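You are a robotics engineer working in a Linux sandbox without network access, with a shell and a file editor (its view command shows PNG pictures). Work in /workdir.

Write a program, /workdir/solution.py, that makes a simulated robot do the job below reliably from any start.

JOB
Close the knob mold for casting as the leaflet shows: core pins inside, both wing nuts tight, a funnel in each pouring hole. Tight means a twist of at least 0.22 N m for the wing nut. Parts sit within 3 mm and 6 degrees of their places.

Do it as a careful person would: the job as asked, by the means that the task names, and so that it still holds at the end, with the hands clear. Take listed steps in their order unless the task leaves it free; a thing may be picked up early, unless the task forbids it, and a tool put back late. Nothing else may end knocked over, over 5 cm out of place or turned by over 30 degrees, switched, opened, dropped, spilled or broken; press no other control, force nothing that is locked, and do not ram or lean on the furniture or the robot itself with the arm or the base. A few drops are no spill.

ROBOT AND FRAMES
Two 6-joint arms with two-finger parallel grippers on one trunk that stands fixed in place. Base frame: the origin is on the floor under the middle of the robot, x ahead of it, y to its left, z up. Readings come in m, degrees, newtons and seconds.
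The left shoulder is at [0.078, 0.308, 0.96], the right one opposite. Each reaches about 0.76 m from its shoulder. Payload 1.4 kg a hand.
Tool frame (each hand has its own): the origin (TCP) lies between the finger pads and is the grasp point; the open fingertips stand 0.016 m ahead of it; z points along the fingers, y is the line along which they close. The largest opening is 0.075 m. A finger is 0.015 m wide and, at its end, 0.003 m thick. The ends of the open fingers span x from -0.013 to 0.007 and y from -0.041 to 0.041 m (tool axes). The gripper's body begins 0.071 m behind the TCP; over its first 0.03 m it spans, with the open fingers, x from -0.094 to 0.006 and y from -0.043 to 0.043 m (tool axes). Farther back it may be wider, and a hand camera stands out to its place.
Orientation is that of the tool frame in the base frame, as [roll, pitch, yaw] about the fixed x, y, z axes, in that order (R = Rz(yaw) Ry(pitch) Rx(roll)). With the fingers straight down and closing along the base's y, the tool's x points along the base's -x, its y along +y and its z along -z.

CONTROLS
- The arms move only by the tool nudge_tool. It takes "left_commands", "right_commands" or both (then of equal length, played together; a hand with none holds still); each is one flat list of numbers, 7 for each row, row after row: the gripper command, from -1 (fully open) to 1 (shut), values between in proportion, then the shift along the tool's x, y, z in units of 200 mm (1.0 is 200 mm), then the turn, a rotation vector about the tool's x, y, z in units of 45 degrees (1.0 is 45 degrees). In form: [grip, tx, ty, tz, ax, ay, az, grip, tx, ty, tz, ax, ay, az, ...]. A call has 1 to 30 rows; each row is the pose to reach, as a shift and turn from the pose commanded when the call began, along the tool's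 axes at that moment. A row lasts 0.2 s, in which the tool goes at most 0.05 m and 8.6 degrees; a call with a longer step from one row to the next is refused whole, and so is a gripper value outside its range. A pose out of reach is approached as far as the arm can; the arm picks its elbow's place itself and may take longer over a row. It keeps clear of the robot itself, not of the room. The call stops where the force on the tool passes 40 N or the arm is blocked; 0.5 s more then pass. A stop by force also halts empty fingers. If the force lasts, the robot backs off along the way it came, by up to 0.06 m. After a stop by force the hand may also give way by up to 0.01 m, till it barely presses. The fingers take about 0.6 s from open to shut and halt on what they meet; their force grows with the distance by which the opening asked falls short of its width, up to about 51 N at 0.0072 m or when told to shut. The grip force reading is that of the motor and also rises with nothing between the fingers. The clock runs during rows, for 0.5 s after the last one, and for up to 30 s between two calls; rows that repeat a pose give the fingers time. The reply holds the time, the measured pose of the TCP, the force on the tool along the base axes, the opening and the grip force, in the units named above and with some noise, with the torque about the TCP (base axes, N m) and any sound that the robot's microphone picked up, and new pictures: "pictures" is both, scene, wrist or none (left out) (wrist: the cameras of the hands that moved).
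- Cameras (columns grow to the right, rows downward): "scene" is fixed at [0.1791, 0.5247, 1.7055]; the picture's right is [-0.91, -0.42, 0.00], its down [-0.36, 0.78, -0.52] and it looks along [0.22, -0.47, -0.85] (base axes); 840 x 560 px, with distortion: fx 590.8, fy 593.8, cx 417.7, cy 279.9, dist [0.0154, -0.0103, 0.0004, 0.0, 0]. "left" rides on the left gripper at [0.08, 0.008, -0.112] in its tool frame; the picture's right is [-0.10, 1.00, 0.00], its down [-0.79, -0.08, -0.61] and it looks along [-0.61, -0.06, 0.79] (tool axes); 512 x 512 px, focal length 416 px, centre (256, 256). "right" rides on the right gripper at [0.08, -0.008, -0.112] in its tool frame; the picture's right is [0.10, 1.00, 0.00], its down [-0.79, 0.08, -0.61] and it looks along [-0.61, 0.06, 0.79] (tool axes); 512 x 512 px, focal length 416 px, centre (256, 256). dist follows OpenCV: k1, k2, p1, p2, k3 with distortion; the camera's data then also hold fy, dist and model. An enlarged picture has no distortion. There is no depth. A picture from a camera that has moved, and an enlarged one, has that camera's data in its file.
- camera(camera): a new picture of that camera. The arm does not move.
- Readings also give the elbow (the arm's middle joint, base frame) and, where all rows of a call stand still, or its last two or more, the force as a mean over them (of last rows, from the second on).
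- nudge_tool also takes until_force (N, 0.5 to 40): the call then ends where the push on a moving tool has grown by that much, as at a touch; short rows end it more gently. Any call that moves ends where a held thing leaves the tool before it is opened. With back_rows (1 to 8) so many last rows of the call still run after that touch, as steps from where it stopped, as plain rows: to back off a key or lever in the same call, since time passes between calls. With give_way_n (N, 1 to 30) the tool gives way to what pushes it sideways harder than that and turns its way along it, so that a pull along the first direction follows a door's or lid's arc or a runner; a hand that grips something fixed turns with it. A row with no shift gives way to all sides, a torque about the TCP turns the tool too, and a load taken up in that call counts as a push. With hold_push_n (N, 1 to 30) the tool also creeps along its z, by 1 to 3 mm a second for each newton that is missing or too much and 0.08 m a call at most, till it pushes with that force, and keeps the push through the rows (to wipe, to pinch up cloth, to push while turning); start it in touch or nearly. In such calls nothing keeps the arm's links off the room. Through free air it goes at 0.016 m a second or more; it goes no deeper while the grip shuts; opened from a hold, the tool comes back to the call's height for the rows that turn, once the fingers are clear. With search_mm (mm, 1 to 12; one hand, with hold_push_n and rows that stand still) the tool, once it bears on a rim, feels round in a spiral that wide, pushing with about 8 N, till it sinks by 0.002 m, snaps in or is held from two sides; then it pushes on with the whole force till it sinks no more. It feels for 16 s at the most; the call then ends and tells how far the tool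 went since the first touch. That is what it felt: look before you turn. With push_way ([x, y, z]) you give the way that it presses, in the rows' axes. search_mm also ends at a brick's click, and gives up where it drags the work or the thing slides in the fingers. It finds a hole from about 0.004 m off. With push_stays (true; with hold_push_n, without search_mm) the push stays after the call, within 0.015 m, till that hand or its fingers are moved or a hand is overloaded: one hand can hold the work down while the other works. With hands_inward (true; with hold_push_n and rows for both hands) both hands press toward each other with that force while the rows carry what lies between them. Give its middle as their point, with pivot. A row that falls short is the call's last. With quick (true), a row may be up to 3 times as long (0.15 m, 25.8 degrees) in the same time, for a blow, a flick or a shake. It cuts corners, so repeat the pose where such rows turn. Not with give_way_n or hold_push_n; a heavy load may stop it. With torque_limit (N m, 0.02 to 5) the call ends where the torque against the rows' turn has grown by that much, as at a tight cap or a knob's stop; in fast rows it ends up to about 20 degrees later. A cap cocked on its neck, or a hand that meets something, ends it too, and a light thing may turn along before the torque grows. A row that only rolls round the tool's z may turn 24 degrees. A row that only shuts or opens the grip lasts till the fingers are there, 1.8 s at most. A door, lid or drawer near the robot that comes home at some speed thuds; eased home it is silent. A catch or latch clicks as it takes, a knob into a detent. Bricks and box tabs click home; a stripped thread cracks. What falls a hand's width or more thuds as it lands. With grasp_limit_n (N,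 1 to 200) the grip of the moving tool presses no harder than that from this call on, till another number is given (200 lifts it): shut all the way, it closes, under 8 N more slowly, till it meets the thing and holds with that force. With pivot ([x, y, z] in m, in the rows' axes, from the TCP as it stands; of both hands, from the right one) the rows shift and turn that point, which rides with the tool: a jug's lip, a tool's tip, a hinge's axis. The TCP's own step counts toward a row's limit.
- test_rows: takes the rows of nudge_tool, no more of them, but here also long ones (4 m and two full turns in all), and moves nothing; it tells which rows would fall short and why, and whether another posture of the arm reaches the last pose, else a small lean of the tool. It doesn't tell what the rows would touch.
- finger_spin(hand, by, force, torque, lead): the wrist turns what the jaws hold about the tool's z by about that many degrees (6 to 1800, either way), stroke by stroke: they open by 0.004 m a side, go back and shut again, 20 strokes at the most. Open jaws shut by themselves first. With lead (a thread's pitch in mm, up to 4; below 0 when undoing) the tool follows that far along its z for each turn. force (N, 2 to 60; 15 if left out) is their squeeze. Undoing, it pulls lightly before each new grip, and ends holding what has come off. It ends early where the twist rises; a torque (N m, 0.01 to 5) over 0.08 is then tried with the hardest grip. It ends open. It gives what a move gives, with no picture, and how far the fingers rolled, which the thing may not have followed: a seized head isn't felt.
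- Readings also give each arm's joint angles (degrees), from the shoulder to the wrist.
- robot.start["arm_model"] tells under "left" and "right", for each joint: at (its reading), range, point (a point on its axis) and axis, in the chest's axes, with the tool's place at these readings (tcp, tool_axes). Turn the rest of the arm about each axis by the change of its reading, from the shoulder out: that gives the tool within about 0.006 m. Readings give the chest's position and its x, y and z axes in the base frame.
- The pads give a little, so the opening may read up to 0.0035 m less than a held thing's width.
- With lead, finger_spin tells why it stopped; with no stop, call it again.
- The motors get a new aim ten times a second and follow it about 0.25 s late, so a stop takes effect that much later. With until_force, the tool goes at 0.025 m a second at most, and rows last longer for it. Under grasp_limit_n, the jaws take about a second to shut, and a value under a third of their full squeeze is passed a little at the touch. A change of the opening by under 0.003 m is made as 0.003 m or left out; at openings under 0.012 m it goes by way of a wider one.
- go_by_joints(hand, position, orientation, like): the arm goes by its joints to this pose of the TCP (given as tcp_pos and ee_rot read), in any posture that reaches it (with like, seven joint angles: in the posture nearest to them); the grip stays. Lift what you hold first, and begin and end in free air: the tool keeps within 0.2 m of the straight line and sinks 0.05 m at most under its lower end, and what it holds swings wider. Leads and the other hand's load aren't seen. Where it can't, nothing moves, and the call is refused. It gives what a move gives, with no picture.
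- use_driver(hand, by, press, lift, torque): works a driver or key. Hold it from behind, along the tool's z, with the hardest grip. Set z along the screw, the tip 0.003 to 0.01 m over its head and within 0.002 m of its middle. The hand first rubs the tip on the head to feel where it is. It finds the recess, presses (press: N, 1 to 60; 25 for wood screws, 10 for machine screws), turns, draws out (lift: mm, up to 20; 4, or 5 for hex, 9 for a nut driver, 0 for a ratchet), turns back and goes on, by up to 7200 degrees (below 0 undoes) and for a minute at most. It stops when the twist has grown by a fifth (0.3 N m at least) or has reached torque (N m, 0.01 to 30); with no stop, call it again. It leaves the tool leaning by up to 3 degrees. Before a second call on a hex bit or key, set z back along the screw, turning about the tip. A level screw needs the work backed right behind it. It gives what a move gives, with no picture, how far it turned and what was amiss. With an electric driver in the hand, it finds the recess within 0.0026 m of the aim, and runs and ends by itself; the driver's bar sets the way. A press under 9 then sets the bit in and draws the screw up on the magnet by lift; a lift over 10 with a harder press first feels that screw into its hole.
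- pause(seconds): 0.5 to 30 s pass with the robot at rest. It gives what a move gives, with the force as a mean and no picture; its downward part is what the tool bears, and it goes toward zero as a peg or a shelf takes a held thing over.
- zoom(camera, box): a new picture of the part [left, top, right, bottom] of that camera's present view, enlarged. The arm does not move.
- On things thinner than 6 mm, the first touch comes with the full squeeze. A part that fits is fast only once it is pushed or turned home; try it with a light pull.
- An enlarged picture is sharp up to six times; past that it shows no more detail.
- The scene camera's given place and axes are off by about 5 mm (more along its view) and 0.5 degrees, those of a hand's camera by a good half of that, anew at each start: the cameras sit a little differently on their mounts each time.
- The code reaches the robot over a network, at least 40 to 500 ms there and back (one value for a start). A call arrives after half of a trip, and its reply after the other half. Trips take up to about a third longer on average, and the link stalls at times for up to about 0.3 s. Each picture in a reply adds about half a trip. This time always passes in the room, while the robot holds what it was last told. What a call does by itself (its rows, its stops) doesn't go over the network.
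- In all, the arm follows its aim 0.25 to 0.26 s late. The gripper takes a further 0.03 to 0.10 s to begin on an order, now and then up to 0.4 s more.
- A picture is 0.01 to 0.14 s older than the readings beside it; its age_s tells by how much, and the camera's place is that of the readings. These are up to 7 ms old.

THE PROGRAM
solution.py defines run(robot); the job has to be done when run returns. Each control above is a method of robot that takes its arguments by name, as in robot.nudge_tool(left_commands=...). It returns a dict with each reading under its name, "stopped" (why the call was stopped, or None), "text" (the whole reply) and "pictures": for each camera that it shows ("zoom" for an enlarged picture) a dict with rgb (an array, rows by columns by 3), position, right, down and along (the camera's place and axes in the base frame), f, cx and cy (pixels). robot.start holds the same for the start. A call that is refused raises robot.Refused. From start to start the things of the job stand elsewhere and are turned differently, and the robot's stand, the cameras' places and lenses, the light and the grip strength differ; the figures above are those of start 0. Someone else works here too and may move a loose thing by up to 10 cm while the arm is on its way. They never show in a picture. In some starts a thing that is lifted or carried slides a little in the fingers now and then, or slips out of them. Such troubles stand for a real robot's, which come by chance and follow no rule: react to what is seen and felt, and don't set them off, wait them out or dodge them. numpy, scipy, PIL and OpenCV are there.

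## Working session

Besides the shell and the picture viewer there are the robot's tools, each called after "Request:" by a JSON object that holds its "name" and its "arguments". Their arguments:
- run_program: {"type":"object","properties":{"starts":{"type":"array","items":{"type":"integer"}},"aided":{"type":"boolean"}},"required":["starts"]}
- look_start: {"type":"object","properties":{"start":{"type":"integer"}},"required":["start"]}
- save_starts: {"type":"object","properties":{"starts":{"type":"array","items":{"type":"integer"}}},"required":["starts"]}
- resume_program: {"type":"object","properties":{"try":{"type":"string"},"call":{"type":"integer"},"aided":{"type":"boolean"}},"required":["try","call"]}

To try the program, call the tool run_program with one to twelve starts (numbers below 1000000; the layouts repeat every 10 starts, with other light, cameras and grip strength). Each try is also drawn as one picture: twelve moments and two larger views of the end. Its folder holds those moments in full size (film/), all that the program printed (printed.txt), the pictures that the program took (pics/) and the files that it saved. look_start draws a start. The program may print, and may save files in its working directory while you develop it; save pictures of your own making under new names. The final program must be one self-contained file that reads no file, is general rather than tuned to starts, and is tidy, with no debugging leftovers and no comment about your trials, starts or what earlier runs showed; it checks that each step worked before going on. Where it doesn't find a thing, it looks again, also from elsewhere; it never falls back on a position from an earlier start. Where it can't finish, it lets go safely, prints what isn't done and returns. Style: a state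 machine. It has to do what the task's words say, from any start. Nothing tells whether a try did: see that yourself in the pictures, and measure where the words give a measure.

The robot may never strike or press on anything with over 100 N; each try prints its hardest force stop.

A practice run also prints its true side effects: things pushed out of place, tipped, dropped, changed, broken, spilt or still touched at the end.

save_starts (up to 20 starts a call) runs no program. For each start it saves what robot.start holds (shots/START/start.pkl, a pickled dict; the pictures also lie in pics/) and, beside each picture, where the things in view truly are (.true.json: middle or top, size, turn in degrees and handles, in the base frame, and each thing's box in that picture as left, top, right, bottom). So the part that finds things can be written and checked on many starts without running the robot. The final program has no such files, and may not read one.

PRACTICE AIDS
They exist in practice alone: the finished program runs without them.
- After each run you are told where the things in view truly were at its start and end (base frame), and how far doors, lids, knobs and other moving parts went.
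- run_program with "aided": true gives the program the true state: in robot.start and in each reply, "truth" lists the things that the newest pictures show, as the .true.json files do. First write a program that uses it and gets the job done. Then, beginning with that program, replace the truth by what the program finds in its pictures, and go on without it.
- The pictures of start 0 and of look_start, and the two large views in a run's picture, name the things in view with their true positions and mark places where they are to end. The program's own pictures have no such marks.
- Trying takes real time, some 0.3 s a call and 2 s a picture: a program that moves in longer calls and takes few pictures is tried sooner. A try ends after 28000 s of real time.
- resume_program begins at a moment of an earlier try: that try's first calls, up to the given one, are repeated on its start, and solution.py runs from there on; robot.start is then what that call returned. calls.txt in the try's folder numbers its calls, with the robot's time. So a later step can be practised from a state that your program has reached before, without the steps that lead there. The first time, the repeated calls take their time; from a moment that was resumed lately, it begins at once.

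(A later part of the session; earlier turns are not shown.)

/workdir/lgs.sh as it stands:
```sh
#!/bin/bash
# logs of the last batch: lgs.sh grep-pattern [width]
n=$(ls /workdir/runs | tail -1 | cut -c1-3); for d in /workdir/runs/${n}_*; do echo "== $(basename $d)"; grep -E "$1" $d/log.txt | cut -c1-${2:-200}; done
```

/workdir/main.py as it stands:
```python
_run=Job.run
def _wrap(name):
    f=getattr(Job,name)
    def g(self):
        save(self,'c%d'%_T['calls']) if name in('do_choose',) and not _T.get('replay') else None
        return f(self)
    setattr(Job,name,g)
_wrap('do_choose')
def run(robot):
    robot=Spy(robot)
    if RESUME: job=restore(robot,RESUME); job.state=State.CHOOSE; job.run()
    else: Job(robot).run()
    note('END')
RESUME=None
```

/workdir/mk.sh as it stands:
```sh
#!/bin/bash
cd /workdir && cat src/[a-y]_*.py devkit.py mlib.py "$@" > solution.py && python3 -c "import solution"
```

```bash
cd /workdir && cat src/e_kinds.py src/i_plan.py src/h_room.py && cat off.py
```

```text
# ---------------------------------------------------------------- how each kind of part is held and how it rests

class Grasp:
    """The tool's pose in a part's frame, the part's width there, and how far to open for it.

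    Only a final grasp may take the part to its seat. In a rough one the part turns as it likes; that needs a
    given direction of the part to point up."""

    def __init__(self, pose, width, opening, cost=0.0, final=True, up=None):
        self.pose, self.width, self.opening, self.cost, self.final = pose, width, opening, cost, final
        self.rough, self.up = up is not None, up

    def holds(self, opening):
        return (4 * MM if self.rough else self.width - 4.5 * MM) < opening < self.opening - 3 * MM


class Kind:
    """A kind of part: its shape, the turns that leave it unchanged, its grasps and its ways of resting."""

    def __init__(self, name, shape, twins):
        self.name, self.shape = name, shape
        self.twins = np.array([turn(EZ, 2 * np.pi * i / twins) for i in range(twins)])
        self.round = twins > 2
        self.corners = shape.corners()
        self.middle = (self.corners.min(0) + self.corners.max(0)) / 2
        self.small = np.ptp(self.corners, axis=0).max() < 0.06
        self.grasps, self.rests, self.seats, self.entry = [], [], [], 0.0
        self.proof, self.hues, self.saturations, self.postures = 0.75, (0, 360), (0, 1), [(0, 0)]

    def _offer(self, grasp, spare=2.0):
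        points = apply(grasp.pose, gripper_points(grasp.opening))
        if min(hull.distance(points).min() for hull in self.shape.hulls) > spare * MM:
            self.grasps.append(grasp)

    def pinched(self, closing, height, width, depths, pitches, final=56):
        """Add grasps that close along an axis at a height, with the fingertips so deep past that point.

        Those pitched by more than final degrees only serve to move the part elsewhere."""
        down = frame(np.column_stack([np.cross(closing, -EZ), closing, -EZ]), (0, 0, height * MM))
        for depth, pitch, (spare, cost) in product(depths, pitches, ((14, 0), (7, 3))):
            pose = down @ turn(EY, -pitch * DEG) @ shift(z=(depth - 14.5) * MM)
            self._offer(Grasp(pose, width * MM, (width + spare) * MM, cost + 0.25 * (max(depths) - depth),
                              abs(pitch) <= final))
        return self

    def clasped(self, width, floors, offsets, overlap, slanted=(27, 35, 42, 49)):
        """Add grasps across a block, with the lowest fingertip at a floor and both so far below its top.

        Slanted, rolled and skewed ones reach farther, but the block may turn in them."""
        square = product([0], range(-30, 21, 10), (0, -6, 6, -12, 12))
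        skewed = product((0, -8, 8, -16, 16), slanted, (0, -6, 6, -12, 12))
        for (yaw, pitch, roll), (rank, floor), x in product([*square, *skewed], enumerate(floors), offsets):
            opening = min(width + (13 + 0.5 * abs(yaw) if roll else 20), 75)
            open_tips, shut_tips = (np.array([[(u, side * half, 15) for u in (-6, 6)] for side in (-1, 1)]) * MM
                                    for half in (opening / 2 + 3, width / 2))
            pose = turn(EZ, yaw * DEG) @ turn(EX, roll * DEG) @ tool_turn(0, pitch) @ shift(z=-7 * MM)
            pose = shift(x * MM, 0, (floor - 0.42 * abs(roll)) * MM - apply(pose, open_tips)[..., 2].min()) @ pose
            if yaw * roll >= 0 and apply(pose, shut_tips)[..., 2].min(1).max() < self.corners[:, 2].max() - overlap * MM:
                cost = 1.5 * rank + (abs(roll) + 0.7 * abs(yaw)) / 4 + 3 * abs(x) / max(offsets)
                self._offer(Grasp(pose, width * MM, opening * MM, cost, abs(yaw) < 10 and pitch < 40), 3.5)
        return self

    def scooped(self, slant, height, yaws=range(0, 360, 15), tips=2.5, core=None):
        """Add rough grasps for the part lying at a slant, aimed at a height on its axis, with the fingertips so far
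        over the floor. At yaw 0 they close across that axis. They span the whole part, or only a core of some width."""
        rest = self.flattest(self.grounded(slant))
        aim = apply(rest, (0, 0, height * MM)) * (1, 1, 0)
        for yaw, pitch in product(yaws, (-20, 0, 20, 30, 35, 40, 45)):
            width = core * MM if core else 2 * np.abs((apply(rest, self.corners) - aim) @ tool_turn(yaw + 90)[:3, 1]).max()
            pose = shift(*aim) @ shift(z=(tips + abs(pitch) / 15) * MM) @ tool_turn(yaw + 90, pitch) @ shift(z=-14.5 * MM)
            self._offer(Grasp(inv(rest) @ pose, width, 0.008 * np.ceil(width / 0.008 + 1), 5, False, rest[2, :3]), 1.5)
        return self

    def flattest(self, T):
        """The pose of a lying part that is free to roll, rolled so that the axis it is pinched along is level."""
        if not self.small or not 25 * DEG < tilt(T) < 155 * DEG:
            return T
        side, axis = unit(np.cross(EZ, T[:3, 2])), T[:3, 2]
        pinched = frame(np.column_stack([np.cross(side, axis), side, axis]), T[:3, 3])
        return pinched if self.round else pinched @ turn(EZ, np.pi / 2)

    def equals(self, T):
        """All the poses that a part at T could be taken to have."""
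        flat = self.flattest(T)
        if self.round:
            return flat @ (self.twins if flat is T else self.twins[::12])
        roll = abs(T[2, 0] - flat[2, 0])
        return np.vstack([P @ self.twins for P in [flat] * int(roll < np.sin(30 * DEG)) + [T] * int(roll > np.sin(6 * DEG))])

    def grounded(self, slant, roll=0.0):
        """The pose of the part, slanted about the x axis, with its lowest point on the origin's level."""
        T = turn(EX, slant * DEG) @ turn(EZ, roll)
        middle = apply(T, self.middle)
        return shift(-middle[0], -middle[1], -apply(T, self.corners)[:, 2].min()) @ T

    def rests_at(self, angle, put=None):
        """Add a way of resting, and the slants at which the part may be let go to end that way."""
        self.rests.append((self.grounded(angle), [(self.grounded(a), abs(a - angle) * DEG) for a in put or (angle,)]))
        return self

    def looks(self, hues, saturations):
        self.hues, self.saturations = hues, saturations

    def lies(self, postures, proof):
        """Note the slants and rolls at which the part may be found, and how much of its lines must be seen to believe in it."""
        self.postures, self.proof = postures, proof

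    def tinted(self, rgb):
        """Which pixels have the part's colour."""
        hue, saturation, value = cv2.split(cv2.cvtColor(rgb / np.float32(255), cv2.COLOR_RGB2HSV))
        return ((hue - self.hues[0]) % 360 <= self.hues[1] - self.hues[0]) & (value > 0.12) \
            & (saturation >= self.saturations[0]) & (saturation <= self.saturations[1])

    def lying(self, spot):
        """Poses, finely enough spaced for a search, in which the part may lie on a spot."""
        poses = []
        for slant, roll in self.postures:
            span = 360 if slant % 180 else 1 if self.round else 180
            poses += [shift(*spot) @ turn(EZ, yaw * DEG) @ self.grounded(slant, roll * DEG)
                      for yaw in range(0, span, 12 if self.small else 4)]
        return poses

    def tumbled(self, spot):
        """Poses of all sorts, for a small part that leans on something at a spot."""
        poses = []
        for slant in np.linspace(0, 180, 10):
            rolls = 1 if self.round else max(1, round(8 * np.sin(slant * DEG)))
            for roll, yaw in product(np.arange(rolls) * np.pi / rolls, np.arange(18) * np.pi / 9):
                poses.append(shift(*spot) @ turn(EZ, yaw) @ self.grounded(slant, roll))
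        return poses

    def goes_to(self, offsets, height, entry):
        """Note the part's places on the base, and how far above them it meets what guides it."""
        self.seats, self.entry = [shift(x * MM, 0, height * MM) for x in offsets], entry * MM
        return self


PINK = Kind('pink mold half', pink_shape(), 2).clasped(56, [7, 11], (0, -22, 22, -43, 43, -48, 48), 7).rests_at(0)
TEAL = Kind('teal mold half', teal_shape(), 2).clasped(56, [6, 12], (0, -22, 22, -43, 43, -48, 48), 8).rests_at(0)
PLATE = Kind('clamp plate', plate_shape(), 2).clasped(50, [-4, 1], (0, -25, 25, -50, 50), 6.3, (27, 35)).rests_at(0)
PIN = Kind('core pin', pin_shape(), 24).pinched(EY, 23.5, 12, [2, 0.5], range(-120, 121, 5)).scooped(90, 15).rests_at(90)
FUNNEL = Kind('funnel', funnel_shape(), 24).pinched(EY, 39, 34, [10], range(-120, 121, 5)).scooped(70, 22.5).rests_at(70)
NUT = Kind('wing nut', nut_shape(), 2).pinched(EY, 6, 17, [4, 1], range(-30, 41, 5))
NUT.pinched(EY, 6, 17, [4], (*range(-130, -30, 10), *range(50, 131, 10)), final=-1)
NUT.pinched(EX, 17.5, 45, [5, 2], (*range(0, 90, 5), *range(90, 270, 10), *range(270, 360, 5)), final=-1)
NUT.pinched(EX, 14, 45, [3, 1], (*range(70, 131, 5), *range(-130, -69, 5)), final=-1)
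NUT.scooped(90, 16, (-15, 15, 165, 195)).scooped(117, 16, (-15, 15, 165, 195))
NUT.scooped(90, 5.4, (90, 270), 10.5, 11).scooped(90, 5.4, (90, 270), 6, 11).scooped(117, 5.4, (90, 270), 8, 17)
NUT.rests_at(117, (90, 117)).rests_at(0, (0, 15, -15, 30, -30))
PINK.goes_to([0], POCKET_FLOOR, 4.2)
PIN.goes_to([-CAVITY_X, CAVITY_X], 22.8, 10.4)
TEAL.goes_to([0], 38.7, 5.4)
PLATE.goes_to([0], 66.7, STUD_TOP - 66.7)
NUT.goes_to([-STUD_X, STUD_X], 84.0, STUD_TOP - 84.0)
FUNNEL.goes_to([-CAVITY_X, CAVITY_X], 59.8, 17.0)
PINK.looks((-65, 8), (0.08, 0.55))
TEAL.looks((150, 195), (0.28, 1))
PLATE.looks((-15, 32), (0.18, 0.7))
PIN.lies([(0, 0), (90, 0), (180, 0)], 0.79)
NUT.lies([(0, 0), (90, -18), (90, 18), (117, 0)], 0.66)
FUNNEL.lies([(0, 0), (70, 0), (180, 0)], 0.66)
PARTS = [PINK, PIN, TEAL, PLATE, NUT, FUNNEL]      # in the leaflet's order
BASE = Kind('clamp base', base_shape(), 2)
BOARD = Kind('board', board_shape(), 1)
LEAFLET = Kind('leaflet', leaflet_shape(), 1)


# ---------------------------------------------------------------- choosing arm, grasp and way

def strain(arm, poses, opening, rise=25 * MM):
    """A cost for working at each pose of the tool and up to a rise above it, infinite where the arm can't."""
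    room = np.minimum(arm.room(poses, opening), arm.chain.room(arm.joints(raised(poses, rise))) + 2 * DEG) / DEG
    lean = np.arccos(np.clip(-poses[..., 2, 2], -1, 1)) / DEG
    return np.where(room < 3, np.inf, np.maximum(14 - room, 0) ** 2 / 40 + (lean / 35) ** 2)


class Station:
    """A place where a part is taken up or let go: for each arm and grasp, the best pose of the tool and its cost."""

    def __init__(self, arms, relief, grasps, poses, costs=0.0, slack=0.0, rise=25 * MM):
        tools = np.asarray(poses)[:, None] @ np.array([grasp.pose for grasp in grasps])
        level = (np.abs(tools[..., 2, 1]) < np.sin(30 * DEG)) & (tools[..., 2, 2] < -np.cos(66 * DEG))
        for i, grasp in enumerate(grasps):
            if grasp.rough:
                level[:, i] &= np.asarray(poses)[:, 2, :3] @ grasp.up > np.cos(30 * DEG)
        table = np.full((len(arms), *level.shape), np.inf)
        openings = np.array([grasp.opening for grasp in grasps])
        for opening in set(openings):
            asked = level & (openings == opening)
            table[:, asked] = [strain(arm, tools[asked], opening, rise) for arm in arms]
            asked = np.isfinite(table).any(0) & (openings == opening)
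            table[:, asked] += relief.crowding(raised(tools[asked], slack), opening)
        table += np.reshape(costs, (-1, 1))
        self.costs, best = table.min(1), table.argmin(1)
        self.tools, self.parts = tools[best, np.arange(len(grasps))], np.asarray(poses)[best]


class Leg:
    """One carry: the arm, its grasp, and the part's pose at the end, which is either its seat or a stop on the mat."""

    def __init__(self, arm, grasp, end, final, cost):
        self.arm, self.grasp, self.end, self.final, self.cost = arm, grasp, end, final, cost
        self.thing = self.start = None      # the part, and its pose at the outset as this grasp sees it


def free_spots(relief, kind, arms):
    """Places on the mat with room for the part: (pose of the spot, its cost), a few turns at each of a few places."""
    x, y, yaw = (a.ravel() for a in np.meshgrid(np.arange(-0.14, 0.14, 0.015), np.arange(-0.3, 0.31, 0.015),
                                                np.arange(12) * np.pi / 6))
    half = np.ptp(apply(kind.rests[0][0], kind.corners), axis=0)[:2] / 2
    footprint = np.array([(u, v, 0) for u in np.linspace(-1, 1, 13) * half[0] for v in np.linspace(-1, 1, 5) * half[1]])
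    spots = np.tile(np.eye(4), (len(x), 1, 1))
    spots[:, :3, :3], spots[:, 0, 3], spots[:, 1, 3] = Rotation.from_euler('z', yaw).as_matrix(), x, y
    on_mat = (np.abs(footprint @ spots[:, :2, :3].transpose(0, 2, 1) + spots[:, None, :2, 3]) < (0.15, 0.32)).all((1, 2))
    spots, yaw = relief.board @ spots[on_mat], yaw[on_mat]
    gaps = relief.gaps(spots, footprint)
    clutter = cv2.GaussianBlur(np.clip(relief.height - MAT_Z, 0, 0.05), (0, 0), 18)[relief._cells(spots[:, :3, 3])]
    chosen = []
    for arm in arms:
        reach = np.linalg.norm(spots[:, :2, 3] - arm.chain.foot[:2], axis=1)
        cost = np.where(gaps[:, 1] < -MM, np.inf, 300 * clutter + (gaps[:, 2] < -MM) + ((reach - 0.39) / 0.08) ** 2)
        for angle in set(yaw):
            left = np.where(yaw == angle, cost, np.inf)
            for _ in range(3):
                best = left.argmin()
                if np.isfinite(left[best]):
                    chosen.append((spots[best], min(0.3 * left[best], 3.0)))
                left[np.linalg.norm(spots[:, :2, 3] - spots[best, :2, 3], axis=1) < 0.09] = np.inf
    return chosen


def plan_carry(arms, relief, kind, grasps, outset, goal, direct):
    """The first leg of the cheapest way to a station, by way of the mat where need be or where it may not be direct.

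    outset is the cost of beginning with each arm and grasp."""
    extra = np.array([grasp.cost for grasp in grasps])
    options = [(goal.costs + (0 if direct else np.inf), goal, True)]
    if (outset + extra + options[0][0]).min() > 9:
        stops = []
        for spot, spot_cost in free_spots(relief, kind, arms):
            for rest, puts in kind.rests:
                take = Station(arms, relief, grasps, kind.equals(spot @ rest))
                poses, costs = zip(*((T, 3 * off) for put, off in puts for T in kind.equals(spot @ put)))
                stops.append((take, take if len(puts) == 1 else Station(arms, relief, grasps, poses, costs), spot_cost + 6))
        for _ in range(3):
            onward = np.min([goal.costs, *(costs for costs, _, _ in options)], axis=0)
            options[1:] = [(put.costs + cost + (take.costs + extra + onward).min(), put, False)
                           for take, put, cost in stops]
    costs, station, final = min(options, key=lambda option: (outset + extra + option[0]).min())
    total = outset + extra + costs
    best = np.unravel_index(total.argmin(), total.shape)
    if not np.isfinite(total[best]):
        return None
    return Leg(arms[best[0]], grasps[best[1]], station.parts[best], final, float(total[best]))


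def plan_push(arms, around, relief, thing):
    """An arm, and its poses before and after a push with shut fingers that leaves a thing easier to take; or None.

    The relief around the thing is without it."""
    kind, start = thing.kind, raised(thing.pose, around.lift(thing))
    middle, corners = apply(start, kind.middle), apply(start, kind.corners)
    outline = np.vstack([kind.corners, kind.shape.edges[::3, :3]])
    extra = np.array([grasp.cost for grasp in kind.grasps])

    def prospect(step):
        stray = (20 if kind.small else 3) * DEG
        ends = [shift(*(middle + step)) @ turn(EZ, yaw) @ shift(*-middle) @ start for yaw in (-stray, 0, stray)]
        far = min(norm((middle + step - arm.chain.foot)[:2]) for arm in arms)
        return np.mean([min((Station(arms, around, kind.grasps, kind.equals(T)).costs + extra).min(), 30 + 200 * abs(far - 0.39))
                        for T in ends])

    def stances(arm, spot):
        axis = np.cross(unit((middle - arm.chain.foot) * (1, 1, 0)), EZ)
        return np.array([shift(*spot) @ shift(z=lean / 12 * MM) @ turn(axis, lean * DEG) @ tool_turn(yaw) @ shift(z=-15 * MM)
                         for lean in range(0, 49, 8) for yaw in range(0, 360, 15)])

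    def borne(way, length):
        """Whether the thing's middle is still over what it rests on, a little past the end of a push."""
        line = middle + (length + 6 * MM) * way + np.outer(np.linspace(-1, 1, 60), np.cross(EZ, way)) * span
        return around.top(line).max() > bottom - 4 * MM

    bottom, span = corners[:, 2].min(), 0.4 * np.ptp(kind.corners[:, 0])
    if kind.small:
        angles, lengths = np.arange(0, 360, 15) * DEG, (0.025, 0.05, 0.08)
    else:
        angles, lengths = heading(start[:3, 0]) + np.arange(4) * np.pi / 2, (0.013, 0.019, 0.025, 0.05)
    best, outlook = (np.inf, None), prospect(np.zeros(3))
    for angle, length in product(angles, lengths):
        way = np.array([np.cos(angle), np.sin(angle), 0])
        path = np.array([shift(*(way * s)) @ start for s in np.arange(5 * MM, length + 0.01, 5 * MM)])
        end = middle + length * way
        inside = (np.abs(apply(inv(around.board), end)[:2]) < (0.2, 0.36)).all() and end[0] > STAND_X + 0.07
        if not inside or around.gaps(path, outline)[:, 0].min() < -3 * MM or not (kind.small or borne(way, length)):
            continue
        touch = middle - ((middle - corners) @ way).max() * way
        touch[2] = bottom + 2.5 * MM if kind.small else max(around.at(touch - 8 * MM * way, 1) + 2.5 * MM, bottom - 3.5 * MM)
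        ways = []
        for arm, spare in product(arms, np.arange(8, 29, 5) * MM):
            firsts, lasts = stances(arm, touch - spare * way), stances(arm, touch + (length - spare + 4 * MM) * way)
            costs = np.maximum(strain(arm, firsts, 0.0), strain(arm, lasts, 0.0))
            stages = (firsts, relief), (raised(firsts, 0.02), relief), ((firsts + lasts) / 2, around), (lasts, around)
            for poses, room in stages:
                costs[costs < np.inf] += 0.3 * room.crowding(poses[costs < np.inf], 0.0)
            ways.append((costs.min() + 70 * spare, (arm, firsts[costs.argmin()], lasts[costs.argmin()])))
        cost, push = min(ways, key=lambda option: option[0])
        if cost < best[0] and (after := prospect(length * way)) < max(outlook + 2, 30):
            best = min(best, (cost + 20 * length + after, push), key=lambda option: option[0])
    return best[1]


# ---------------------------------------------------------------- what stands on the table

class Thing:
    def __init__(self, kind, pose):
        self.kind, self.pose, self.shape = kind, pose, kind.shape
        self.seat = None        # its pose on the base, once it is put in

    def middle(self):
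        return apply(self.pose, self.kind.middle)

    def corners(self, margin=0.0):
        """The corners of a box around the thing."""
        low, high = self.kind.corners.min(0) - margin, self.kind.corners.max(0) + margin
        return apply(self.pose, list(product(*zip(low, high))))


class Relief:
    """How high things stand over each spot of the table."""

    CELL, ORIGIN, SIZE = 2 * MM, np.array([-0.1, -0.9]), (560, 920)

    def __init__(self, things, board):
        self.board = board
        self.height = np.full(self.SIZE, TABLE_Z, np.float32)
        self.spots = np.stack(np.mgrid[:self.SIZE[0], :self.SIZE[1]], -1) * self.CELL + self.ORIGIN
        ahead, across = np.moveaxis((self.spots - board[:2, 3]) @ board[:2, :2], -1, 0)
        across = np.abs(across)
        self.height[across > np.where(ahead > -0.02, 0.365, 0.42)] = TABLE_Z + 0.08      # whatever stands beside the board
        self.height[across > 0.64] = 2.0                    # the table may end at a wall
        self.height[self.spots[..., 0] < STAND_X] = STAND_Z + 5 * MM
        for thing in things:
            for hull in thing.kind.shape.hulls:
                self._raise(hull, thing.pose)
        self.grown = [cv2.dilate(self.height, cv2.getStructuringElement(cv2.MORPH_ELLIPSE, (size, size)))
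                      for size in (3, 7, 15)]

    def floor(self, height):
        """Take every spot to be filled up to a height."""
        self.grown = [np.maximum(grown, np.float32(height)) for grown in self.grown]

    def _cells(self, points):
        return tuple(np.clip((points[..., k] - float(self.ORIGIN[k])) / self.CELL + 0.5, 0, self.SIZE[k] - 1)
                     .astype(np.int32) for k in range(2))

    def _raise(self, hull, T):
        i, j = self._cells(apply(T, hull.corners))
        window = np.s_[i.min():i.max() + 1, j.min():j.max() + 1]
        normals = hull.planes[:, :3] @ T[:3, :3].T
        up = np.where(np.abs(normals[:, 2]) < 1e-6, 1e-6, normals[:, 2])
        bound = (normals @ T[:3, 3] - hull.planes[:, 3] + 0.3 * MM - self.spots[window] @ normals[:, :2].T) / up
        top, bottom = bound[..., up > 0].min(-1), bound[..., up < 0].max(-1)
        self.height[window] = np.where(top >= bottom, np.maximum(self.height[window], top), self.height[window])

    def top(self, points):
        return self.height[self._cells(np.asarray(points))]

    def at(self, points, level=0):
        return self.grown[level][self._cells(np.asarray(points))]

    def under(self, view, pixel):
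        """The spot that lies just under what a pixel shows."""
        points = view.on_level(pixel, np.arange(0.85, TABLE_Z, -2 * MM)[:, None])
        floor = self.top(points)
        first = np.argmax(points[:, 2] < floor + 10 * MM)
        return np.r_[points[first, :2], floor[first]]

    def lift(self, thing):
        """How far a thing has to be raised to rest on the relief, as far as an error of measurement can explain."""
        points = apply(thing.pose, np.vstack([thing.kind.corners, thing.kind.shape.edges[:, :3]]))
        gaps = points[:, 2] - self.top(points)
        gaps = gaps[gaps > -7 * MM]
        return float(np.clip(-gaps.min(), -6 * MM, 7 * MM)) if len(gaps) else 0.0

    def fall(self, points, way, most):
        """How far points can move along a downward way, or have to go back, to rest on the relief; None if over most."""
        steps = np.arange(-most, most, 0.5 * MM)
        places = points + steps[:, None, None] * way
        sunk = (places[..., 2] < cv2.erode(self.height, np.ones((3, 3), np.uint8))[self._cells(places)]).any(1)
        return steps[sunk.argmax()] if sunk.any() and not sunk[0] else None

    def gaps(self, poses, points, margins=0.0):
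        """For each pose, the least height of its points over the relief, grown by 2, 6 and 14 mm."""
        gaps = np.zeros((len(poses), 3))
        points = np.c_[points, np.ones(len(points))].astype(np.float32)
        for first in range(0, len(poses), 200):
            world = points @ np.asarray(poses[first:first + 200], np.float32)[:, :3].transpose(0, 2, 1)
            i, j = self._cells(world)
            cells, bottom = i * self.SIZE[1] + j, world[..., 2] - np.float32(margins)
            for level, grown in enumerate(self.grown):
                gaps[first:first + 200, level] = (bottom - grown.take(cells)).min(1)
        return gaps

    def crowding(self, poses, opening):
        """A cost for each pose of the hand, infinite where it would touch something."""
        points = gripper_points(opening)
        far = np.linalg.norm(points - (0, 0, 0.015), axis=1) - opening / 2
        margins = 0.04 * np.maximum(far, 0)
        gaps = np.zeros((len(poses), 3))
        for some in (np.s_[::23], np.s_[::1]):
            free = gaps[:, 0] >= 0
            gaps[free] = self.gaps(poses[free], points[some], margins[some])
        return np.where(gaps[:, 0] < 0, np.inf, 3.0 * (gaps[:, 1] < 0) + 0.7 * (gaps[:, 2] < 0))
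"""offline: job,arm,view = at(run, offset, state_call, call)"""
import os; os.environ['OMP_NUM_THREADS']='1'
import pickle,cv2,numpy as np
import solution as S
from solution import *
from PIL import Image
S.note=lambda *w,when=True: when and print('  note',' '.join(S._f(x) for x in w))
class R: Refused=KeyboardInterrupt
def entry(run,i):
    with open('runs/'+run+'/tape.pkl','rb') as f:
        last=None
        for j in range(i+1):
            n,k,r=pickle.load(f)
            if 'left_tcp_pos' in r and n not in('camera','zoom'): last=r
    for p in r['pictures'].values(): p['rgb']=cv2.imdecode(p['rgb'],-1)
    return n,k,r,last
def at(run,offset,state,call):
    n,k,r,last=entry(run,call-offset)
    rb=R(); rb.start=last; job=restore(rb,'runs/%s/state_c%d.pkl'%(run,state))
    arm=[a for a in job.arms if a.hand==k['camera']][0]
    view=View(list(r['pictures'].values())[0],arm.pose()@arm.mount); view.screens.append((arm,gripper_solids(arm.opening()),arm.pose(),MM))
    return job,arm,view
def draw(view,items):
    img=view.rgb.copy()
    for col,(shape,T) in zip([(255,0,0),(0,255,0),(255,255,0),(0,0,255)],items):
        for u,v in view.project(apply(T,view.visible(shape,T)[0])): cv2.circle(img,(int(u*16),int(v*16)),11,col,-1,cv2.LINE_AA,4)
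    return Image.fromarray(img)
```

```bash
cd /workdir && ./mk.sh main.py && python3 final.py /tmp/fin.py; python3 -m pyflakes /tmp/fin.py 2>&1 | head; df -h /workdir | tail -1; du -sh runs
```

```text
2573 lines
python3.13: No module named pyflakes
/dev/vda        252G   16G   66G  19% /
14G	runs
```

Request:
{"name": "run_program", "arguments": {"starts": [120,121,122,123,124,125,126,127,128,129], "aided": true}}

```text
start 120: the program ran to its end; ended at 1947 s after 1110 calls; force stops 0; side effects: none; picture: runs/052_start120/film.png
truly, at the start (base frame, m): pink mold half middle [0.387, -0.032, 0.765], turned -30.0 degrees; teal mold half middle [0.666, 0.273, 0.765], turned 137.0 degrees; clamp plate middle [0.635, -0.155, 0.766], turned -90.0 degrees; core pin middle [0.377, 0.13, 0.766], turned -135.0 degrees; small funnel middle [0.414, -0.204, 0.773], turned 139.0 degrees; core pin middle [0.623, 0.017, 0.766], turned -171.0 degrees; small funnel middle [0.368, -0.277, 0.762], turned 20.0 degrees; wing nut middle [0.401, 0.058, 0.759], turned 171.0 degrees; wing nut middle [0.572, 0.176, 0.759], turned 177.0 degrees; clamp base middle [0.525, 0.035, 0.795], turned -90.0 degrees; mold project board middle [0.535, 0.035, 0.755], turned -90.0 degrees
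truly, at the end (base frame, m): pink mold half middle [0.506, 0.032, 0.781], turned -106.0 degrees; teal mold half middle [0.506, 0.031, 0.804], turned 74.0 degrees; clamp plate middle [0.505, 0.031, 0.823], turned -107.0 degrees; core pin middle [0.499, 0.009, 0.789], turned 168.0 degrees; small funnel middle [0.513, 0.054, 0.833], turned 171.0 degrees; small funnel middle [0.499, 0.009, 0.833], turned 156.0 degrees; wing nut middle [0.528, 0.111, 0.84], turned -134.0 degrees; wing nut middle [0.483, -0.047, 0.839], turned 84.0 degrees
The mold is closed: core pins inside, both wing nuts tight, a funnel in each pouring hole.

start 121: the program ran to its end; ended at 1785 s after 922 calls; force stops 0; side effects: none; picture: runs/052_start121/film.png
truly, at the start (base frame, m): pink mold half middle [0.404, 0.001, 0.765], turned 25.0 degrees; teal mold half middle [0.665, 0.045, 0.765], turned -144.0 degrees; clamp plate middle [0.635, -0.155, 0.766], turned -90.0 degrees; core pin middle [0.643, 0.129, 0.766], turned 164.0 degrees; small funnel middle [0.363, -0.295, 0.762], turned 123.0 degrees; core pin middle [0.56, 0.239, 0.766], turned -106.0 degrees; small funnel middle [0.538, -0.286, 0.773], turned -127.0 degrees; wing nut middle [0.402, -0.235, 0.759], turned -90.0 degrees; wing nut middle [0.384, 0.092, 0.759], turned -4.0 degrees; clamp base middle [0.525, 0.035, 0.795], turned -90.0 degrees; mold project board middle [0.535, 0.035, 0.755], turned -90.0 degrees
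truly, at the end (base frame, m): pink mold half middle [0.499, 0.041, 0.78], turned -107.0 degrees; teal mold half middle [0.499, 0.041, 0.804], turned 73.0 degrees; clamp plate middle [0.5, 0.042, 0.823], turned -107.0 degrees; core pin middle [0.492, 0.018, 0.789], turned 73.0 degrees; small funnel middle [0.507, 0.065, 0.833], turned 166.0 degrees; core pin middle [0.506, 0.064, 0.789], turned -137.0 degrees; small funnel middle [0.493, 0.019, 0.833], turned 172.0 degrees; wing nut middle [0.476, -0.037, 0.839], turned -84.0 degrees; wing nut middle [0.523, 0.12, 0.839], turned 49.0 degrees
The mold is closed: core pins inside, both wing nuts tight, a funnel in each pouring hole.

start 122: the program ran to its end; ended at 2786 s after 1222 calls; force stops 0; side effects: none; picture: runs/052_start122/film.png
truly, at the start (base frame, m): pink mold half middle [0.411, 0.344, 0.765], turned 24.0 degrees; teal mold half middle [0.641, 0.076, 0.765], turned -86.0 degrees; clamp plate middle [0.635, -0.105, 0.766], turned -90.0 degrees; core pin middle [0.507, 0.29, 0.766], turned -55.0 degrees; small funnel middle [0.363, 0.1, 0.762], turned 158.0 degrees; core pin middle [0.383, -0.014, 0.766], turned -57.0 degrees; small funnel middle [0.568, -0.176, 0.773], turned -63.0 degrees; wing nut middle [0.389, -0.072, 0.759], turned -121.0 degrees; wing nut middle [0.38, -0.139, 0.759], turned -114.0 degrees; clamp base middle [0.525, 0.085, 0.795], turned -90.0 degrees; mold project board middle [0.535, 0.085, 0.755], turned -90.0 degrees
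truly, at the end (base frame, m): pink mold half middle [0.516, 0.081, 0.78], turned -95.0 degrees; teal mold half middle [0.516, 0.081, 0.804], turned -95.0 degrees; clamp plate middle [0.516, 0.082, 0.823], turned -95.0 degrees; core pin middle [0.514, 0.057, 0.789], turned -73.0 degrees; small funnel middle [0.518, 0.105, 0.833], turned -139.0 degrees; core pin middle [0.518, 0.105, 0.789], turned -98.0 degrees; small funnel middle [0.514, 0.057, 0.833], turned 80.0 degrees; wing nut middle [0.51, -0.001, 0.839], turned -22.0 degrees; wing nut middle [0.522, 0.162, 0.839], turned 117.0 degrees
The mold is closed: core pins inside, both wing nuts tight, a funnel in each pouring hole.

start 123: the program ran to its end; ended at 1454 s after 675 calls; force stops 0; side effects: none; picture: runs/052_start123/film.png
truly, at the start (base frame, m): pink mold half middle [0.308, 0.387, 0.765], turned -128.0 degrees; teal mold half middle [0.496, 0.318, 0.765], turned 50.0 degrees; clamp plate middle [0.535, -0.105, 0.766], turned -90.0 degrees; core pin middle [0.315, 0.077, 0.766], turned -64.0 degrees; small funnel middle [0.472, -0.176, 0.773], turned 168.0 degrees; core pin middle [0.309, 0.018, 0.766], turned 14.0 degrees; small funnel middle [0.332, -0.265, 0.752], turned -27.0 degrees; wing nut middle [0.323, 0.154, 0.759], turned -154.0 degrees; wing nut middle [0.61, 0.069, 0.751], turned -59.0 degrees; clamp base middle [0.425, 0.085, 0.795], turned -90.0 degrees; mold project board middle [0.435, 0.085, 0.755], turned -90.0 degrees
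truly, at the end (base frame, m): pink mold half middle [0.422, 0.085, 0.78], turned 88.0 degrees; teal mold half middle [0.422, 0.085, 0.804], turned -92.0 degrees; clamp plate middle [0.422, 0.085, 0.823], turned -92.0 degrees; core pin middle [0.423, 0.109, 0.789], turned 68.0 degrees; small funnel middle [0.421, 0.062, 0.833], turned -17.0 degrees; core pin middle [0.421, 0.061, 0.789], turned 73.0 degrees; small funnel middle [0.422, 0.109, 0.833], turned 14.0 degrees; wing nut middle [0.425, 0.166, 0.839], turned -105.0 degrees; wing nut middle [0.419, 0.002, 0.839], turned 97.0 degrees; green t-shirt middle [0.615, -0.424, 0.775], its own corners (two of the hem, then the upper outer ends) [[0.572, -0.424, 0.745], [0.615, -0.44, 0.745], [0.664, -0.504, 0.745], [0.604, -0.318, 0.747]], the middle of its top edge [0.665, -0.399, 0.745], 20% lying open; shirt basket middle [0.62, -0.42, 0.765], turned -90.0 degrees
The mold is closed: core pins inside, both wing nuts tight, a funnel in each pouring hole.

start 124: the program ran to its end; ended at 1491 s after 696 calls; force stops 0; side effects: none; picture: runs/052_start124/film.png
truly, at the start (base frame, m): pink mold half middle [0.508, 0.24, 0.765], turned 98.0 degrees; teal mold half middle [0.631, 0.214, 0.765], turned -88.0 degrees; clamp plate middle [0.585, -0.155, 0.766], turned -90.0 degrees; core pin middle [0.557, 0.33, 0.766], turned 20.0 degrees; small funnel middle [0.38, -0.288, 0.773], turned -21.0 degrees; core pin middle [0.419, 0.311, 0.766], turned -153.0 degrees; small funnel middle [0.394, -0.028, 0.773], turned -61.0 degrees; wing nut middle [0.344, 0.048, 0.759], turned 87.0 degrees; wing nut middle [0.57, 0.003, 0.759], turned -40.0 degrees; clamp base middle [0.475,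 0.035, 0.795], turned -90.0 degrees; mold project board middle [0.485, 0.035, 0.755], turned -90.0 degrees
truly, at the end (base frame, m): pink mold half middle [0.475, 0.035, 0.78], turned 89.0 degrees; teal mold half middle [0.475, 0.035, 0.804], turned -91.0 degrees; clamp plate middle [0.475, 0.036, 0.823], turned -92.0 degrees; core pin middle [0.475, 0.011, 0.789], turned -26.0 degrees; small funnel middle [0.475, 0.012, 0.833], turned 158.0 degrees; core pin middle [0.476, 0.059, 0.789], turned -107.0 degrees; small funnel middle [0.476, 0.06, 0.833], turned -47.0 degrees; wing nut middle [0.477, 0.117, 0.839], turned 112.0 degrees; wing nut middle [0.473, -0.047, 0.839], turned 169.0 degrees
The mold is closed: core pins inside, both wing nuts tight, a funnel in each pouring hole.

start 125: the program ran to its end; ended at 1946 s after 926 calls; force stops 0; side effects: none; picture: runs/052_start125/film.png
truly, at the start (base frame, m): pink mold half middle [0.388, 0.114, 0.765], turned -1.0 degrees; teal mold half middle [0.455, 0.315, 0.765], turned -128.0 degrees; clamp plate middle [0.635, -0.155, 0.766], turned -90.0 degrees; core pin middle [0.396, -0.068, 0.766], turned 49.0 degrees; small funnel middle [0.394, -0.245, 0.773], turned -17.0 degrees; core pin middle [0.406, -0.031, 0.766], turned -24.0 degrees; small funnel middle [0.439, 0.032, 0.773], turned -125.0 degrees; wing nut middle [0.648, -0.023, 0.759], turned 28.0 degrees; wing nut middle [0.365, 0.028, 0.751], turned -24.0 degrees; clamp base middle [0.525, 0.035, 0.795], turned -90.0 degrees; mold project board middle [0.535, 0.035, 0.755], turned -90.0 degrees
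truly, at the end (base frame, m): pink mold half middle [0.526, 0.036, 0.78], turned -91.0 degrees; teal mold half middle [0.526, 0.037, 0.804], turned 89.0 degrees; clamp plate middle [0.526, 0.037, 0.823], turned -91.0 degrees; core pin middle [0.526, 0.06, 0.789], turned -12.0 degrees; small funnel middle [0.526, 0.013, 0.833], turned 13.0 degrees; small funnel middle [0.527, 0.061, 0.833], turned -157.0 degrees; wing nut middle [0.527, 0.118, 0.839], turned 3.0 degrees; wing nut middle [0.524, -0.046, 0.839], turned 44.0 degrees
The mold is closed: core pins inside, both wing nuts tight, a funnel in each pouring hole.

start 126: the program ran to its end; ended at 1277 s after 648 calls; force stops 0; side effects: none; picture: runs/052_start126/film.png
truly, at the start (base frame, m): pink mold half middle [0.458, 0.388, 0.765], turned 126.0 degrees; teal mold half middle [0.573, 0.245, 0.765], turned 73.0 degrees; clamp plate middle [0.535, -0.005, 0.766], turned -90.0 degrees; core pin middle [0.53, 0.483, 0.766], turned 121.0 degrees; small funnel middle [0.444, -0.063, 0.773], turned 97.0 degrees; core pin middle [0.454, 0.501, 0.766], turned 146.0 degrees; small funnel middle [0.41, -0.135, 0.773], turned -103.0 degrees; wing nut middle [0.329, 0.154, 0.759], turned -79.0 degrees; wing nut middle [0.267, 0.209, 0.75], turned 25.0 degrees; clamp base middle [0.425, 0.185, 0.795], turned -90.0 degrees; mold project board middle [0.435, 0.185, 0.755], turned -90.0 degrees; green t-shirt middle [0.615, -0.324, 0.775], its own corners (two of the hem, then the upper outer ends) [[0.572, -0.324, 0.745], [0.615, -0.34, 0.745], [0.664, -0.404, 0.745], [0.604, -0.218, 0.747]], the middle of its top edge [0.665, -0.299, 0.745], 20% lying open; shirt basket middle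 [0.62, -0.32, 0.765], turned -90.0 degrees
truly, at the end (base frame, m): pink mold half middle [0.425, 0.185, 0.78], turned -90.0 degrees; teal mold half middle [0.425, 0.185, 0.804], turned 90.0 degrees; clamp plate middle [0.425, 0.185, 0.823], turned -91.0 degrees; core pin middle [0.424, 0.162, 0.789], turned -58.0 degrees; small funnel middle [0.425, 0.16, 0.833], turned 8.0 degrees; core pin middle [0.425, 0.209, 0.789], turned 101.0 degrees; small funnel middle [0.425, 0.208, 0.833], turned -163.0 degrees; wing nut middle [0.425, 0.267, 0.839], turned 133.0 degrees; clamp base middle [0.425, 0.185, 0.795], turned -90.0 degrees; green t-shirt middle [0.615, -0.324, 0.775], its own corners (two of the hem, then the upper outer ends) [[0.572, -0.324, 0.745], [0.615, -0.34, 0.745], [0.664, -0.404, 0.745], [0.604, -0.218, 0.747]], the middle of its top edge [0.665, -0.299, 0.745], 20% lying open; mold project board middle [0.435, 0.185, 0.755], turned -90.0 degrees; shirt basket middle [0.62, -0.32, 0.765], turned -90.0 degrees
The mold is closed: core pins inside, both wing nuts tight, a funnel in each pouring hole.

start 127: the program ran to its end; ended at 1288 s after 639 calls; force stops 0; side effects: none; picture: runs/052_start127/film.png
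truly, at the start (base frame, m): pink mold half middle [0.245, 0.315, 0.765], turned 51.0 degrees; teal mold half middle [0.507, 0.372, 0.765], turned -13.0 degrees; clamp plate middle [0.485, -0.105, 0.766], turned -90.0 degrees; core pin middle [0.417, 0.311, 0.766], turned -25.0 degrees; small funnel middle [0.387, -0.221, 0.773], turned -106.0 degrees; core pin middle [0.242, 0.13, 0.766], turned -57.0 degrees; small funnel middle [0.216, 0.028, 0.762], turned 160.0 degrees; wing nut middle [0.304, -0.131, 0.759], turned -162.0 degrees; wing nut middle [0.271, 0.084, 0.759], turned -11.0 degrees; clamp base middle [0.375, 0.085, 0.795], turned -90.0 degrees; mold project board middle [0.385, 0.085, 0.755], turned -90.0 degrees; mold leaflet middle [0.691, -0.016, 0.873], turned -82.0 degrees
truly, at the end (base frame, m): pink mold half middle [0.382, 0.082, 0.78], turned -95.0 degrees; teal mold half middle [0.381, 0.082, 0.804], turned -95.0 degrees; clamp plate middle [0.381, 0.082, 0.823], turned -96.0 degrees; core pin middle [0.384, 0.106, 0.789], turned -132.0 degrees; small funnel middle [0.379, 0.059, 0.833], turned -78.0 degrees; core pin middle [0.379, 0.059, 0.789], turned -11.0 degrees; small funnel middle [0.384, 0.106, 0.833], turned -125.0 degrees; wing nut middle [0.388, 0.165, 0.839], turned 105.0 degrees; wing nut middle [0.374, 0.001, 0.839], turned 7.0 degrees; green t-shirt middle [0.565, -0.424, 0.775], its own corners (two of the hem, then the upper outer ends) [[0.522, -0.424, 0.745], [0.565, -0.44, 0.745], [0.614, -0.504, 0.745], [0.554, -0.318, 0.747]], the middle of its top edge [0.615, -0.399, 0.745], 20% lying open; shirt basket middle [0.57, -0.42, 0.765], turned -90.0 degrees; purple t-shirt middle [0.575, 0.594, 0.775], its own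 corners (two of the hem, then the upper outer ends) [[0.618, 0.594, 0.745], [0.575, 0.61, 0.745], [0.526, 0.674, 0.745], [0.586, 0.488, 0.747]], the middle of its top edge [0.525, 0.569, 0.745], 20% lying open; shirt basket middle [0.57, 0.59, 0.765], turned -90.0 degrees; clamp base middle [0.381, 0.083, 0.795], turned -95.0 degrees; mold project board middle [0.385, 0.085, 0.755], turned -90.0 degrees
The mold is closed: core pins inside, both wing nuts tight, a funnel in each pouring hole.

start 128: the program ran to its end; ended at 1544 s after 803 calls; force stops 0; side effects: none; picture: runs/052_start128/film.png
truly, at the start (base frame, m): pink mold half middle [0.284, 0.476, 0.765], turned -120.0 degrees; teal mold half middle [0.425, 0.409, 0.765], turned 177.0 degrees; clamp plate middle [0.485, -0.005, 0.766], turned -90.0 degrees; core pin middle [0.574, 0.347, 0.746], turned 89.0 degrees; small funnel middle [0.552, 0.012, 0.762], turned 79.0 degrees; core pin middle [0.467, 0.223, 0.766], turned -44.0 degrees; small funnel middle [0.553, -0.075, 0.762], turned -5.0 degrees; wing nut middle [0.336, 0.002, 0.759], turned 61.0 degrees; wing nut middle [0.419, -0.05, 0.759], turned -9.0 degrees; clamp base middle [0.375, 0.185, 0.795], turned -90.0 degrees; mold project board middle [0.385, 0.185, 0.755], turned -90.0 degrees; green t-shirt middle [0.565, -0.324, 0.775], its own corners (two of the hem, then the upper outer ends) [[0.522, -0.324, 0.745], [0.565, -0.34, 0.745], [0.614, -0.404, 0.745], [0.554, -0.218, 0.747]], the middle of its top edge [0.616, -0.299, 0.745], 20% lying open; shirt basket middle [0.57, -0.32, 0.765], turned -90.0 degrees; mold leaflet middle [0.693, 0.238, 0.873], turned -91.0 degrees
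truly, at the end (base frame, m): pink mold half middle [0.375, 0.185, 0.78], turned 89.0 degrees; teal mold half middle [0.375, 0.185, 0.804], turned 90.0 degrees; clamp plate middle [0.375, 0.185, 0.823], turned -91.0 degrees; core pin middle [0.375, 0.161, 0.789], turned 63.0 degrees; small funnel middle [0.376, 0.161, 0.833], turned 90.0 degrees; core pin middle [0.375, 0.208, 0.789], turned 134.0 degrees; small funnel middle [0.375, 0.209, 0.833], turned 53.0 degrees; wing nut middle [0.374, 0.103, 0.839], turned -19.0 degrees; wing nut middle [0.376, 0.267, 0.839], turned 129.0 degrees; green t-shirt middle [0.565, -0.324, 0.775], its own corners (two of the hem, then the upper outer ends) [[0.522, -0.324, 0.745], [0.565, -0.34, 0.745], [0.614, -0.404, 0.745], [0.554, -0.218, 0.747]], the middle of its top edge [0.616, -0.299, 0.745], 20% lying open; clamp base middle [0.375, 0.185, 0.795], turned -90.0 degrees; shirt basket middle [0.57, -0.32, 0.765], turned -90.0 degrees; mold project board middle [0.385, 0.185, 0.755], turned -90.0 degrees
The mold is closed: core pins inside, both wing nuts tight, a funnel in each pouring hole.

start 129: the program ran to its end; ended at 2399 s after 1140 calls; force stops 1, the hardest at 40 N; side effects: none; picture: runs/052_start129/film.png
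truly, at the start (base frame, m): pink mold half middle [0.416, 0.362, 0.765], turned -178.0 degrees; teal mold half middle [0.568, 0.155, 0.765], turned 90.0 degrees; clamp plate middle [0.535, -0.155, 0.766], turned -90.0 degrees; core pin middle [0.504, -0.031, 0.766], turned 89.0 degrees; small funnel middle [0.385, -0.13, 0.773], turned -165.0 degrees; core pin middle [0.507, 0.148, 0.766], turned -50.0 degrees; small funnel middle [0.249, -0.256, 0.752], turned 93.0 degrees; wing nut middle [0.437, -0.122, 0.759], turned -98.0 degrees; wing nut middle [0.341, 0.007, 0.759], turned 31.0 degrees; clamp base middle [0.425, 0.035, 0.795], turned -90.0 degrees; mold project board middle [0.435, 0.035, 0.755], turned -90.0 degrees; mold leaflet middle [0.721, 0.12, 0.873], turned -92.0 degrees
truly, at the end (base frame, m): pink mold half middle [0.425, 0.037, 0.78], turned 89.0 degrees; teal mold half middle [0.425, 0.037, 0.804], turned 89.0 degrees; clamp plate middle [0.426, 0.037, 0.823], turned -91.0 degrees; core pin middle [0.426, 0.06, 0.789], turned 100.0 degrees; small funnel middle [0.425, 0.014, 0.833], turned -1.0 degrees; core pin middle [0.425, 0.013, 0.789], turned 132.0 degrees; small funnel middle [0.426, 0.061, 0.833], turned -136.0 degrees; wing nut middle [0.424, -0.046, 0.839], turned 30.0 degrees; wing nut middle [0.427, 0.118, 0.839], turned -74.0 degrees; green t-shirt middle [0.615, -0.474, 0.775], its own corners (two of the hem, then the upper outer ends) [[0.572, -0.474, 0.745], [0.615, -0.49, 0.745], [0.664, -0.554, 0.745], [0.604, -0.368, 0.747]], the middle of its top edge [0.665, -0.449, 0.745], 20% lying open; purple t-shirt middle [0.625, 0.544, 0.775], its own corners (two of the hem, then the upper outer ends) [[0.668, 0.544,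 0.745], [0.625, 0.56, 0.745], [0.576, 0.624, 0.745], [0.636, 0.438, 0.747]], the middle of its top edge [0.575, 0.519, 0.745], 20% lying open; shirt basket middle [0.62, 0.54, 0.765], turned -90.0 degrees; shirt basket middle [0.62, -0.47, 0.765], turned -90.0 degrees
The mold is closed: core pins inside, both wing nuts tight, a funnel in each pouring hole.
```

```bash
cd /workdir && cp -r src src_052 && ./lgs.sh 'SETBACK|ODD|push ' 170
```

```text
== 052_start120
[273 472s] SETBACK PUSH there is no way to take the clamp plate
[304 602s] SETBACK PUSH there is no way to take the clamp plate
[310 641s] push clamp plate right [626.0, -135.0, 763.0] [-29. -1.1 0. 0. 0. 0. ] 32
[904 1628s] SETBACK TIGHTEN a wing nut is not to be seen on its stud
[956 1721s] SETBACK TIGHTEN the fingers did not get round a wing nut
[1062 1874s] SETBACK INSERT the mold is not where it was
== 052_start121
[136 360s] SETBACK TAKE there is no way on with the core pin
[255 495s] SETBACK TAKE there is no way on with the core pin
[370 710s] push clamp plate right [648.0, -149.0, 764.0] [-29. -0.3 0. 0. 0. 0. ] 40
[392 740s] SETBACK INSERT the mold is not where it was
[417 808s] push clamp plate right [644.0, -139.0, 768.0] [-29. 0.8 0. 0. 0. 0. ] 32
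== 052_start122
[210 488s] push clamp plate right [635.0, -115.0, 762.0] [-17. 0.1 0. 0. 0. 0. ] 32
[231 523s] SETBACK INSERT the mold is not where it was
[257 588s] SETBACK TAKE the fingers did not get to the clamp plate
[265 602s] SETBACK TAKE the fingers did not get to the clamp plate
[268 622s] push clamp plate right [630.0, -118.0, 764.0] [-0.4 -54. 0. 0. 0. 0. ] 32
[279 662s] push clamp plate right [635.0, -147.0, 761.0] [-17. 0.2 0. 0. 0. 0. ] 32
[290 689s] SETBACK TAKE the funnel is not where it was
[312 762s] push clamp plate right [626.0, -144.0, 764.0] [-23. 0.4 0. 0. 0. 0. ] 32
[323 798s] push clamp plate right [617.0, -146.0, 764.0] [-17. 1. 0. 0. 0. 0.] 24
[405 1021s] SETBACK TAKE the fingers missed the wing nut
[410 1059s] SETBACK TAKE the wing nut is not where it was
[423 1131s] ODD grasp
[424 1133s] SETBACK TAKE there is no way on with the wing nut
[687 1659s] SETBACK INSERT the wing nut does not go in
[1147 2613s] SETBACK INSERT the mold is not where it was
== 052_start123
== 052_start124
== 052_start125
[213 487s] push clamp plate right [633.0, -150.0, 764.0] [-29. -0.4 0. 0. 0. 0. ] 32
[269 622s] SETBACK TAKE the fingers did not get to the wing nut
[308 738s] SETBACK TAKE the wing nut is not where it was
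[595 1454s] SETBACK TIGHTEN the fingers did not get round a wing nut
== 052_start126
== 052_start127
== 052_start128
[175 368s] SETBACK TAKE the fingers did not get to the core pin
== 052_start129
[448 1012s] SETBACK INSERT the teal mold half does not go in
[581 1271s] ODD grasp
[582 1273s] SETBACK TAKE there is no way on with the wing nut
[596 1323s] ODD grasp
[597 1324s] SETBACK TAKE there is no way on with the wing nut
[694 1565s] ODD grasp
[695 1567s] SETBACK TAKE there is no way on with the wing nut
```

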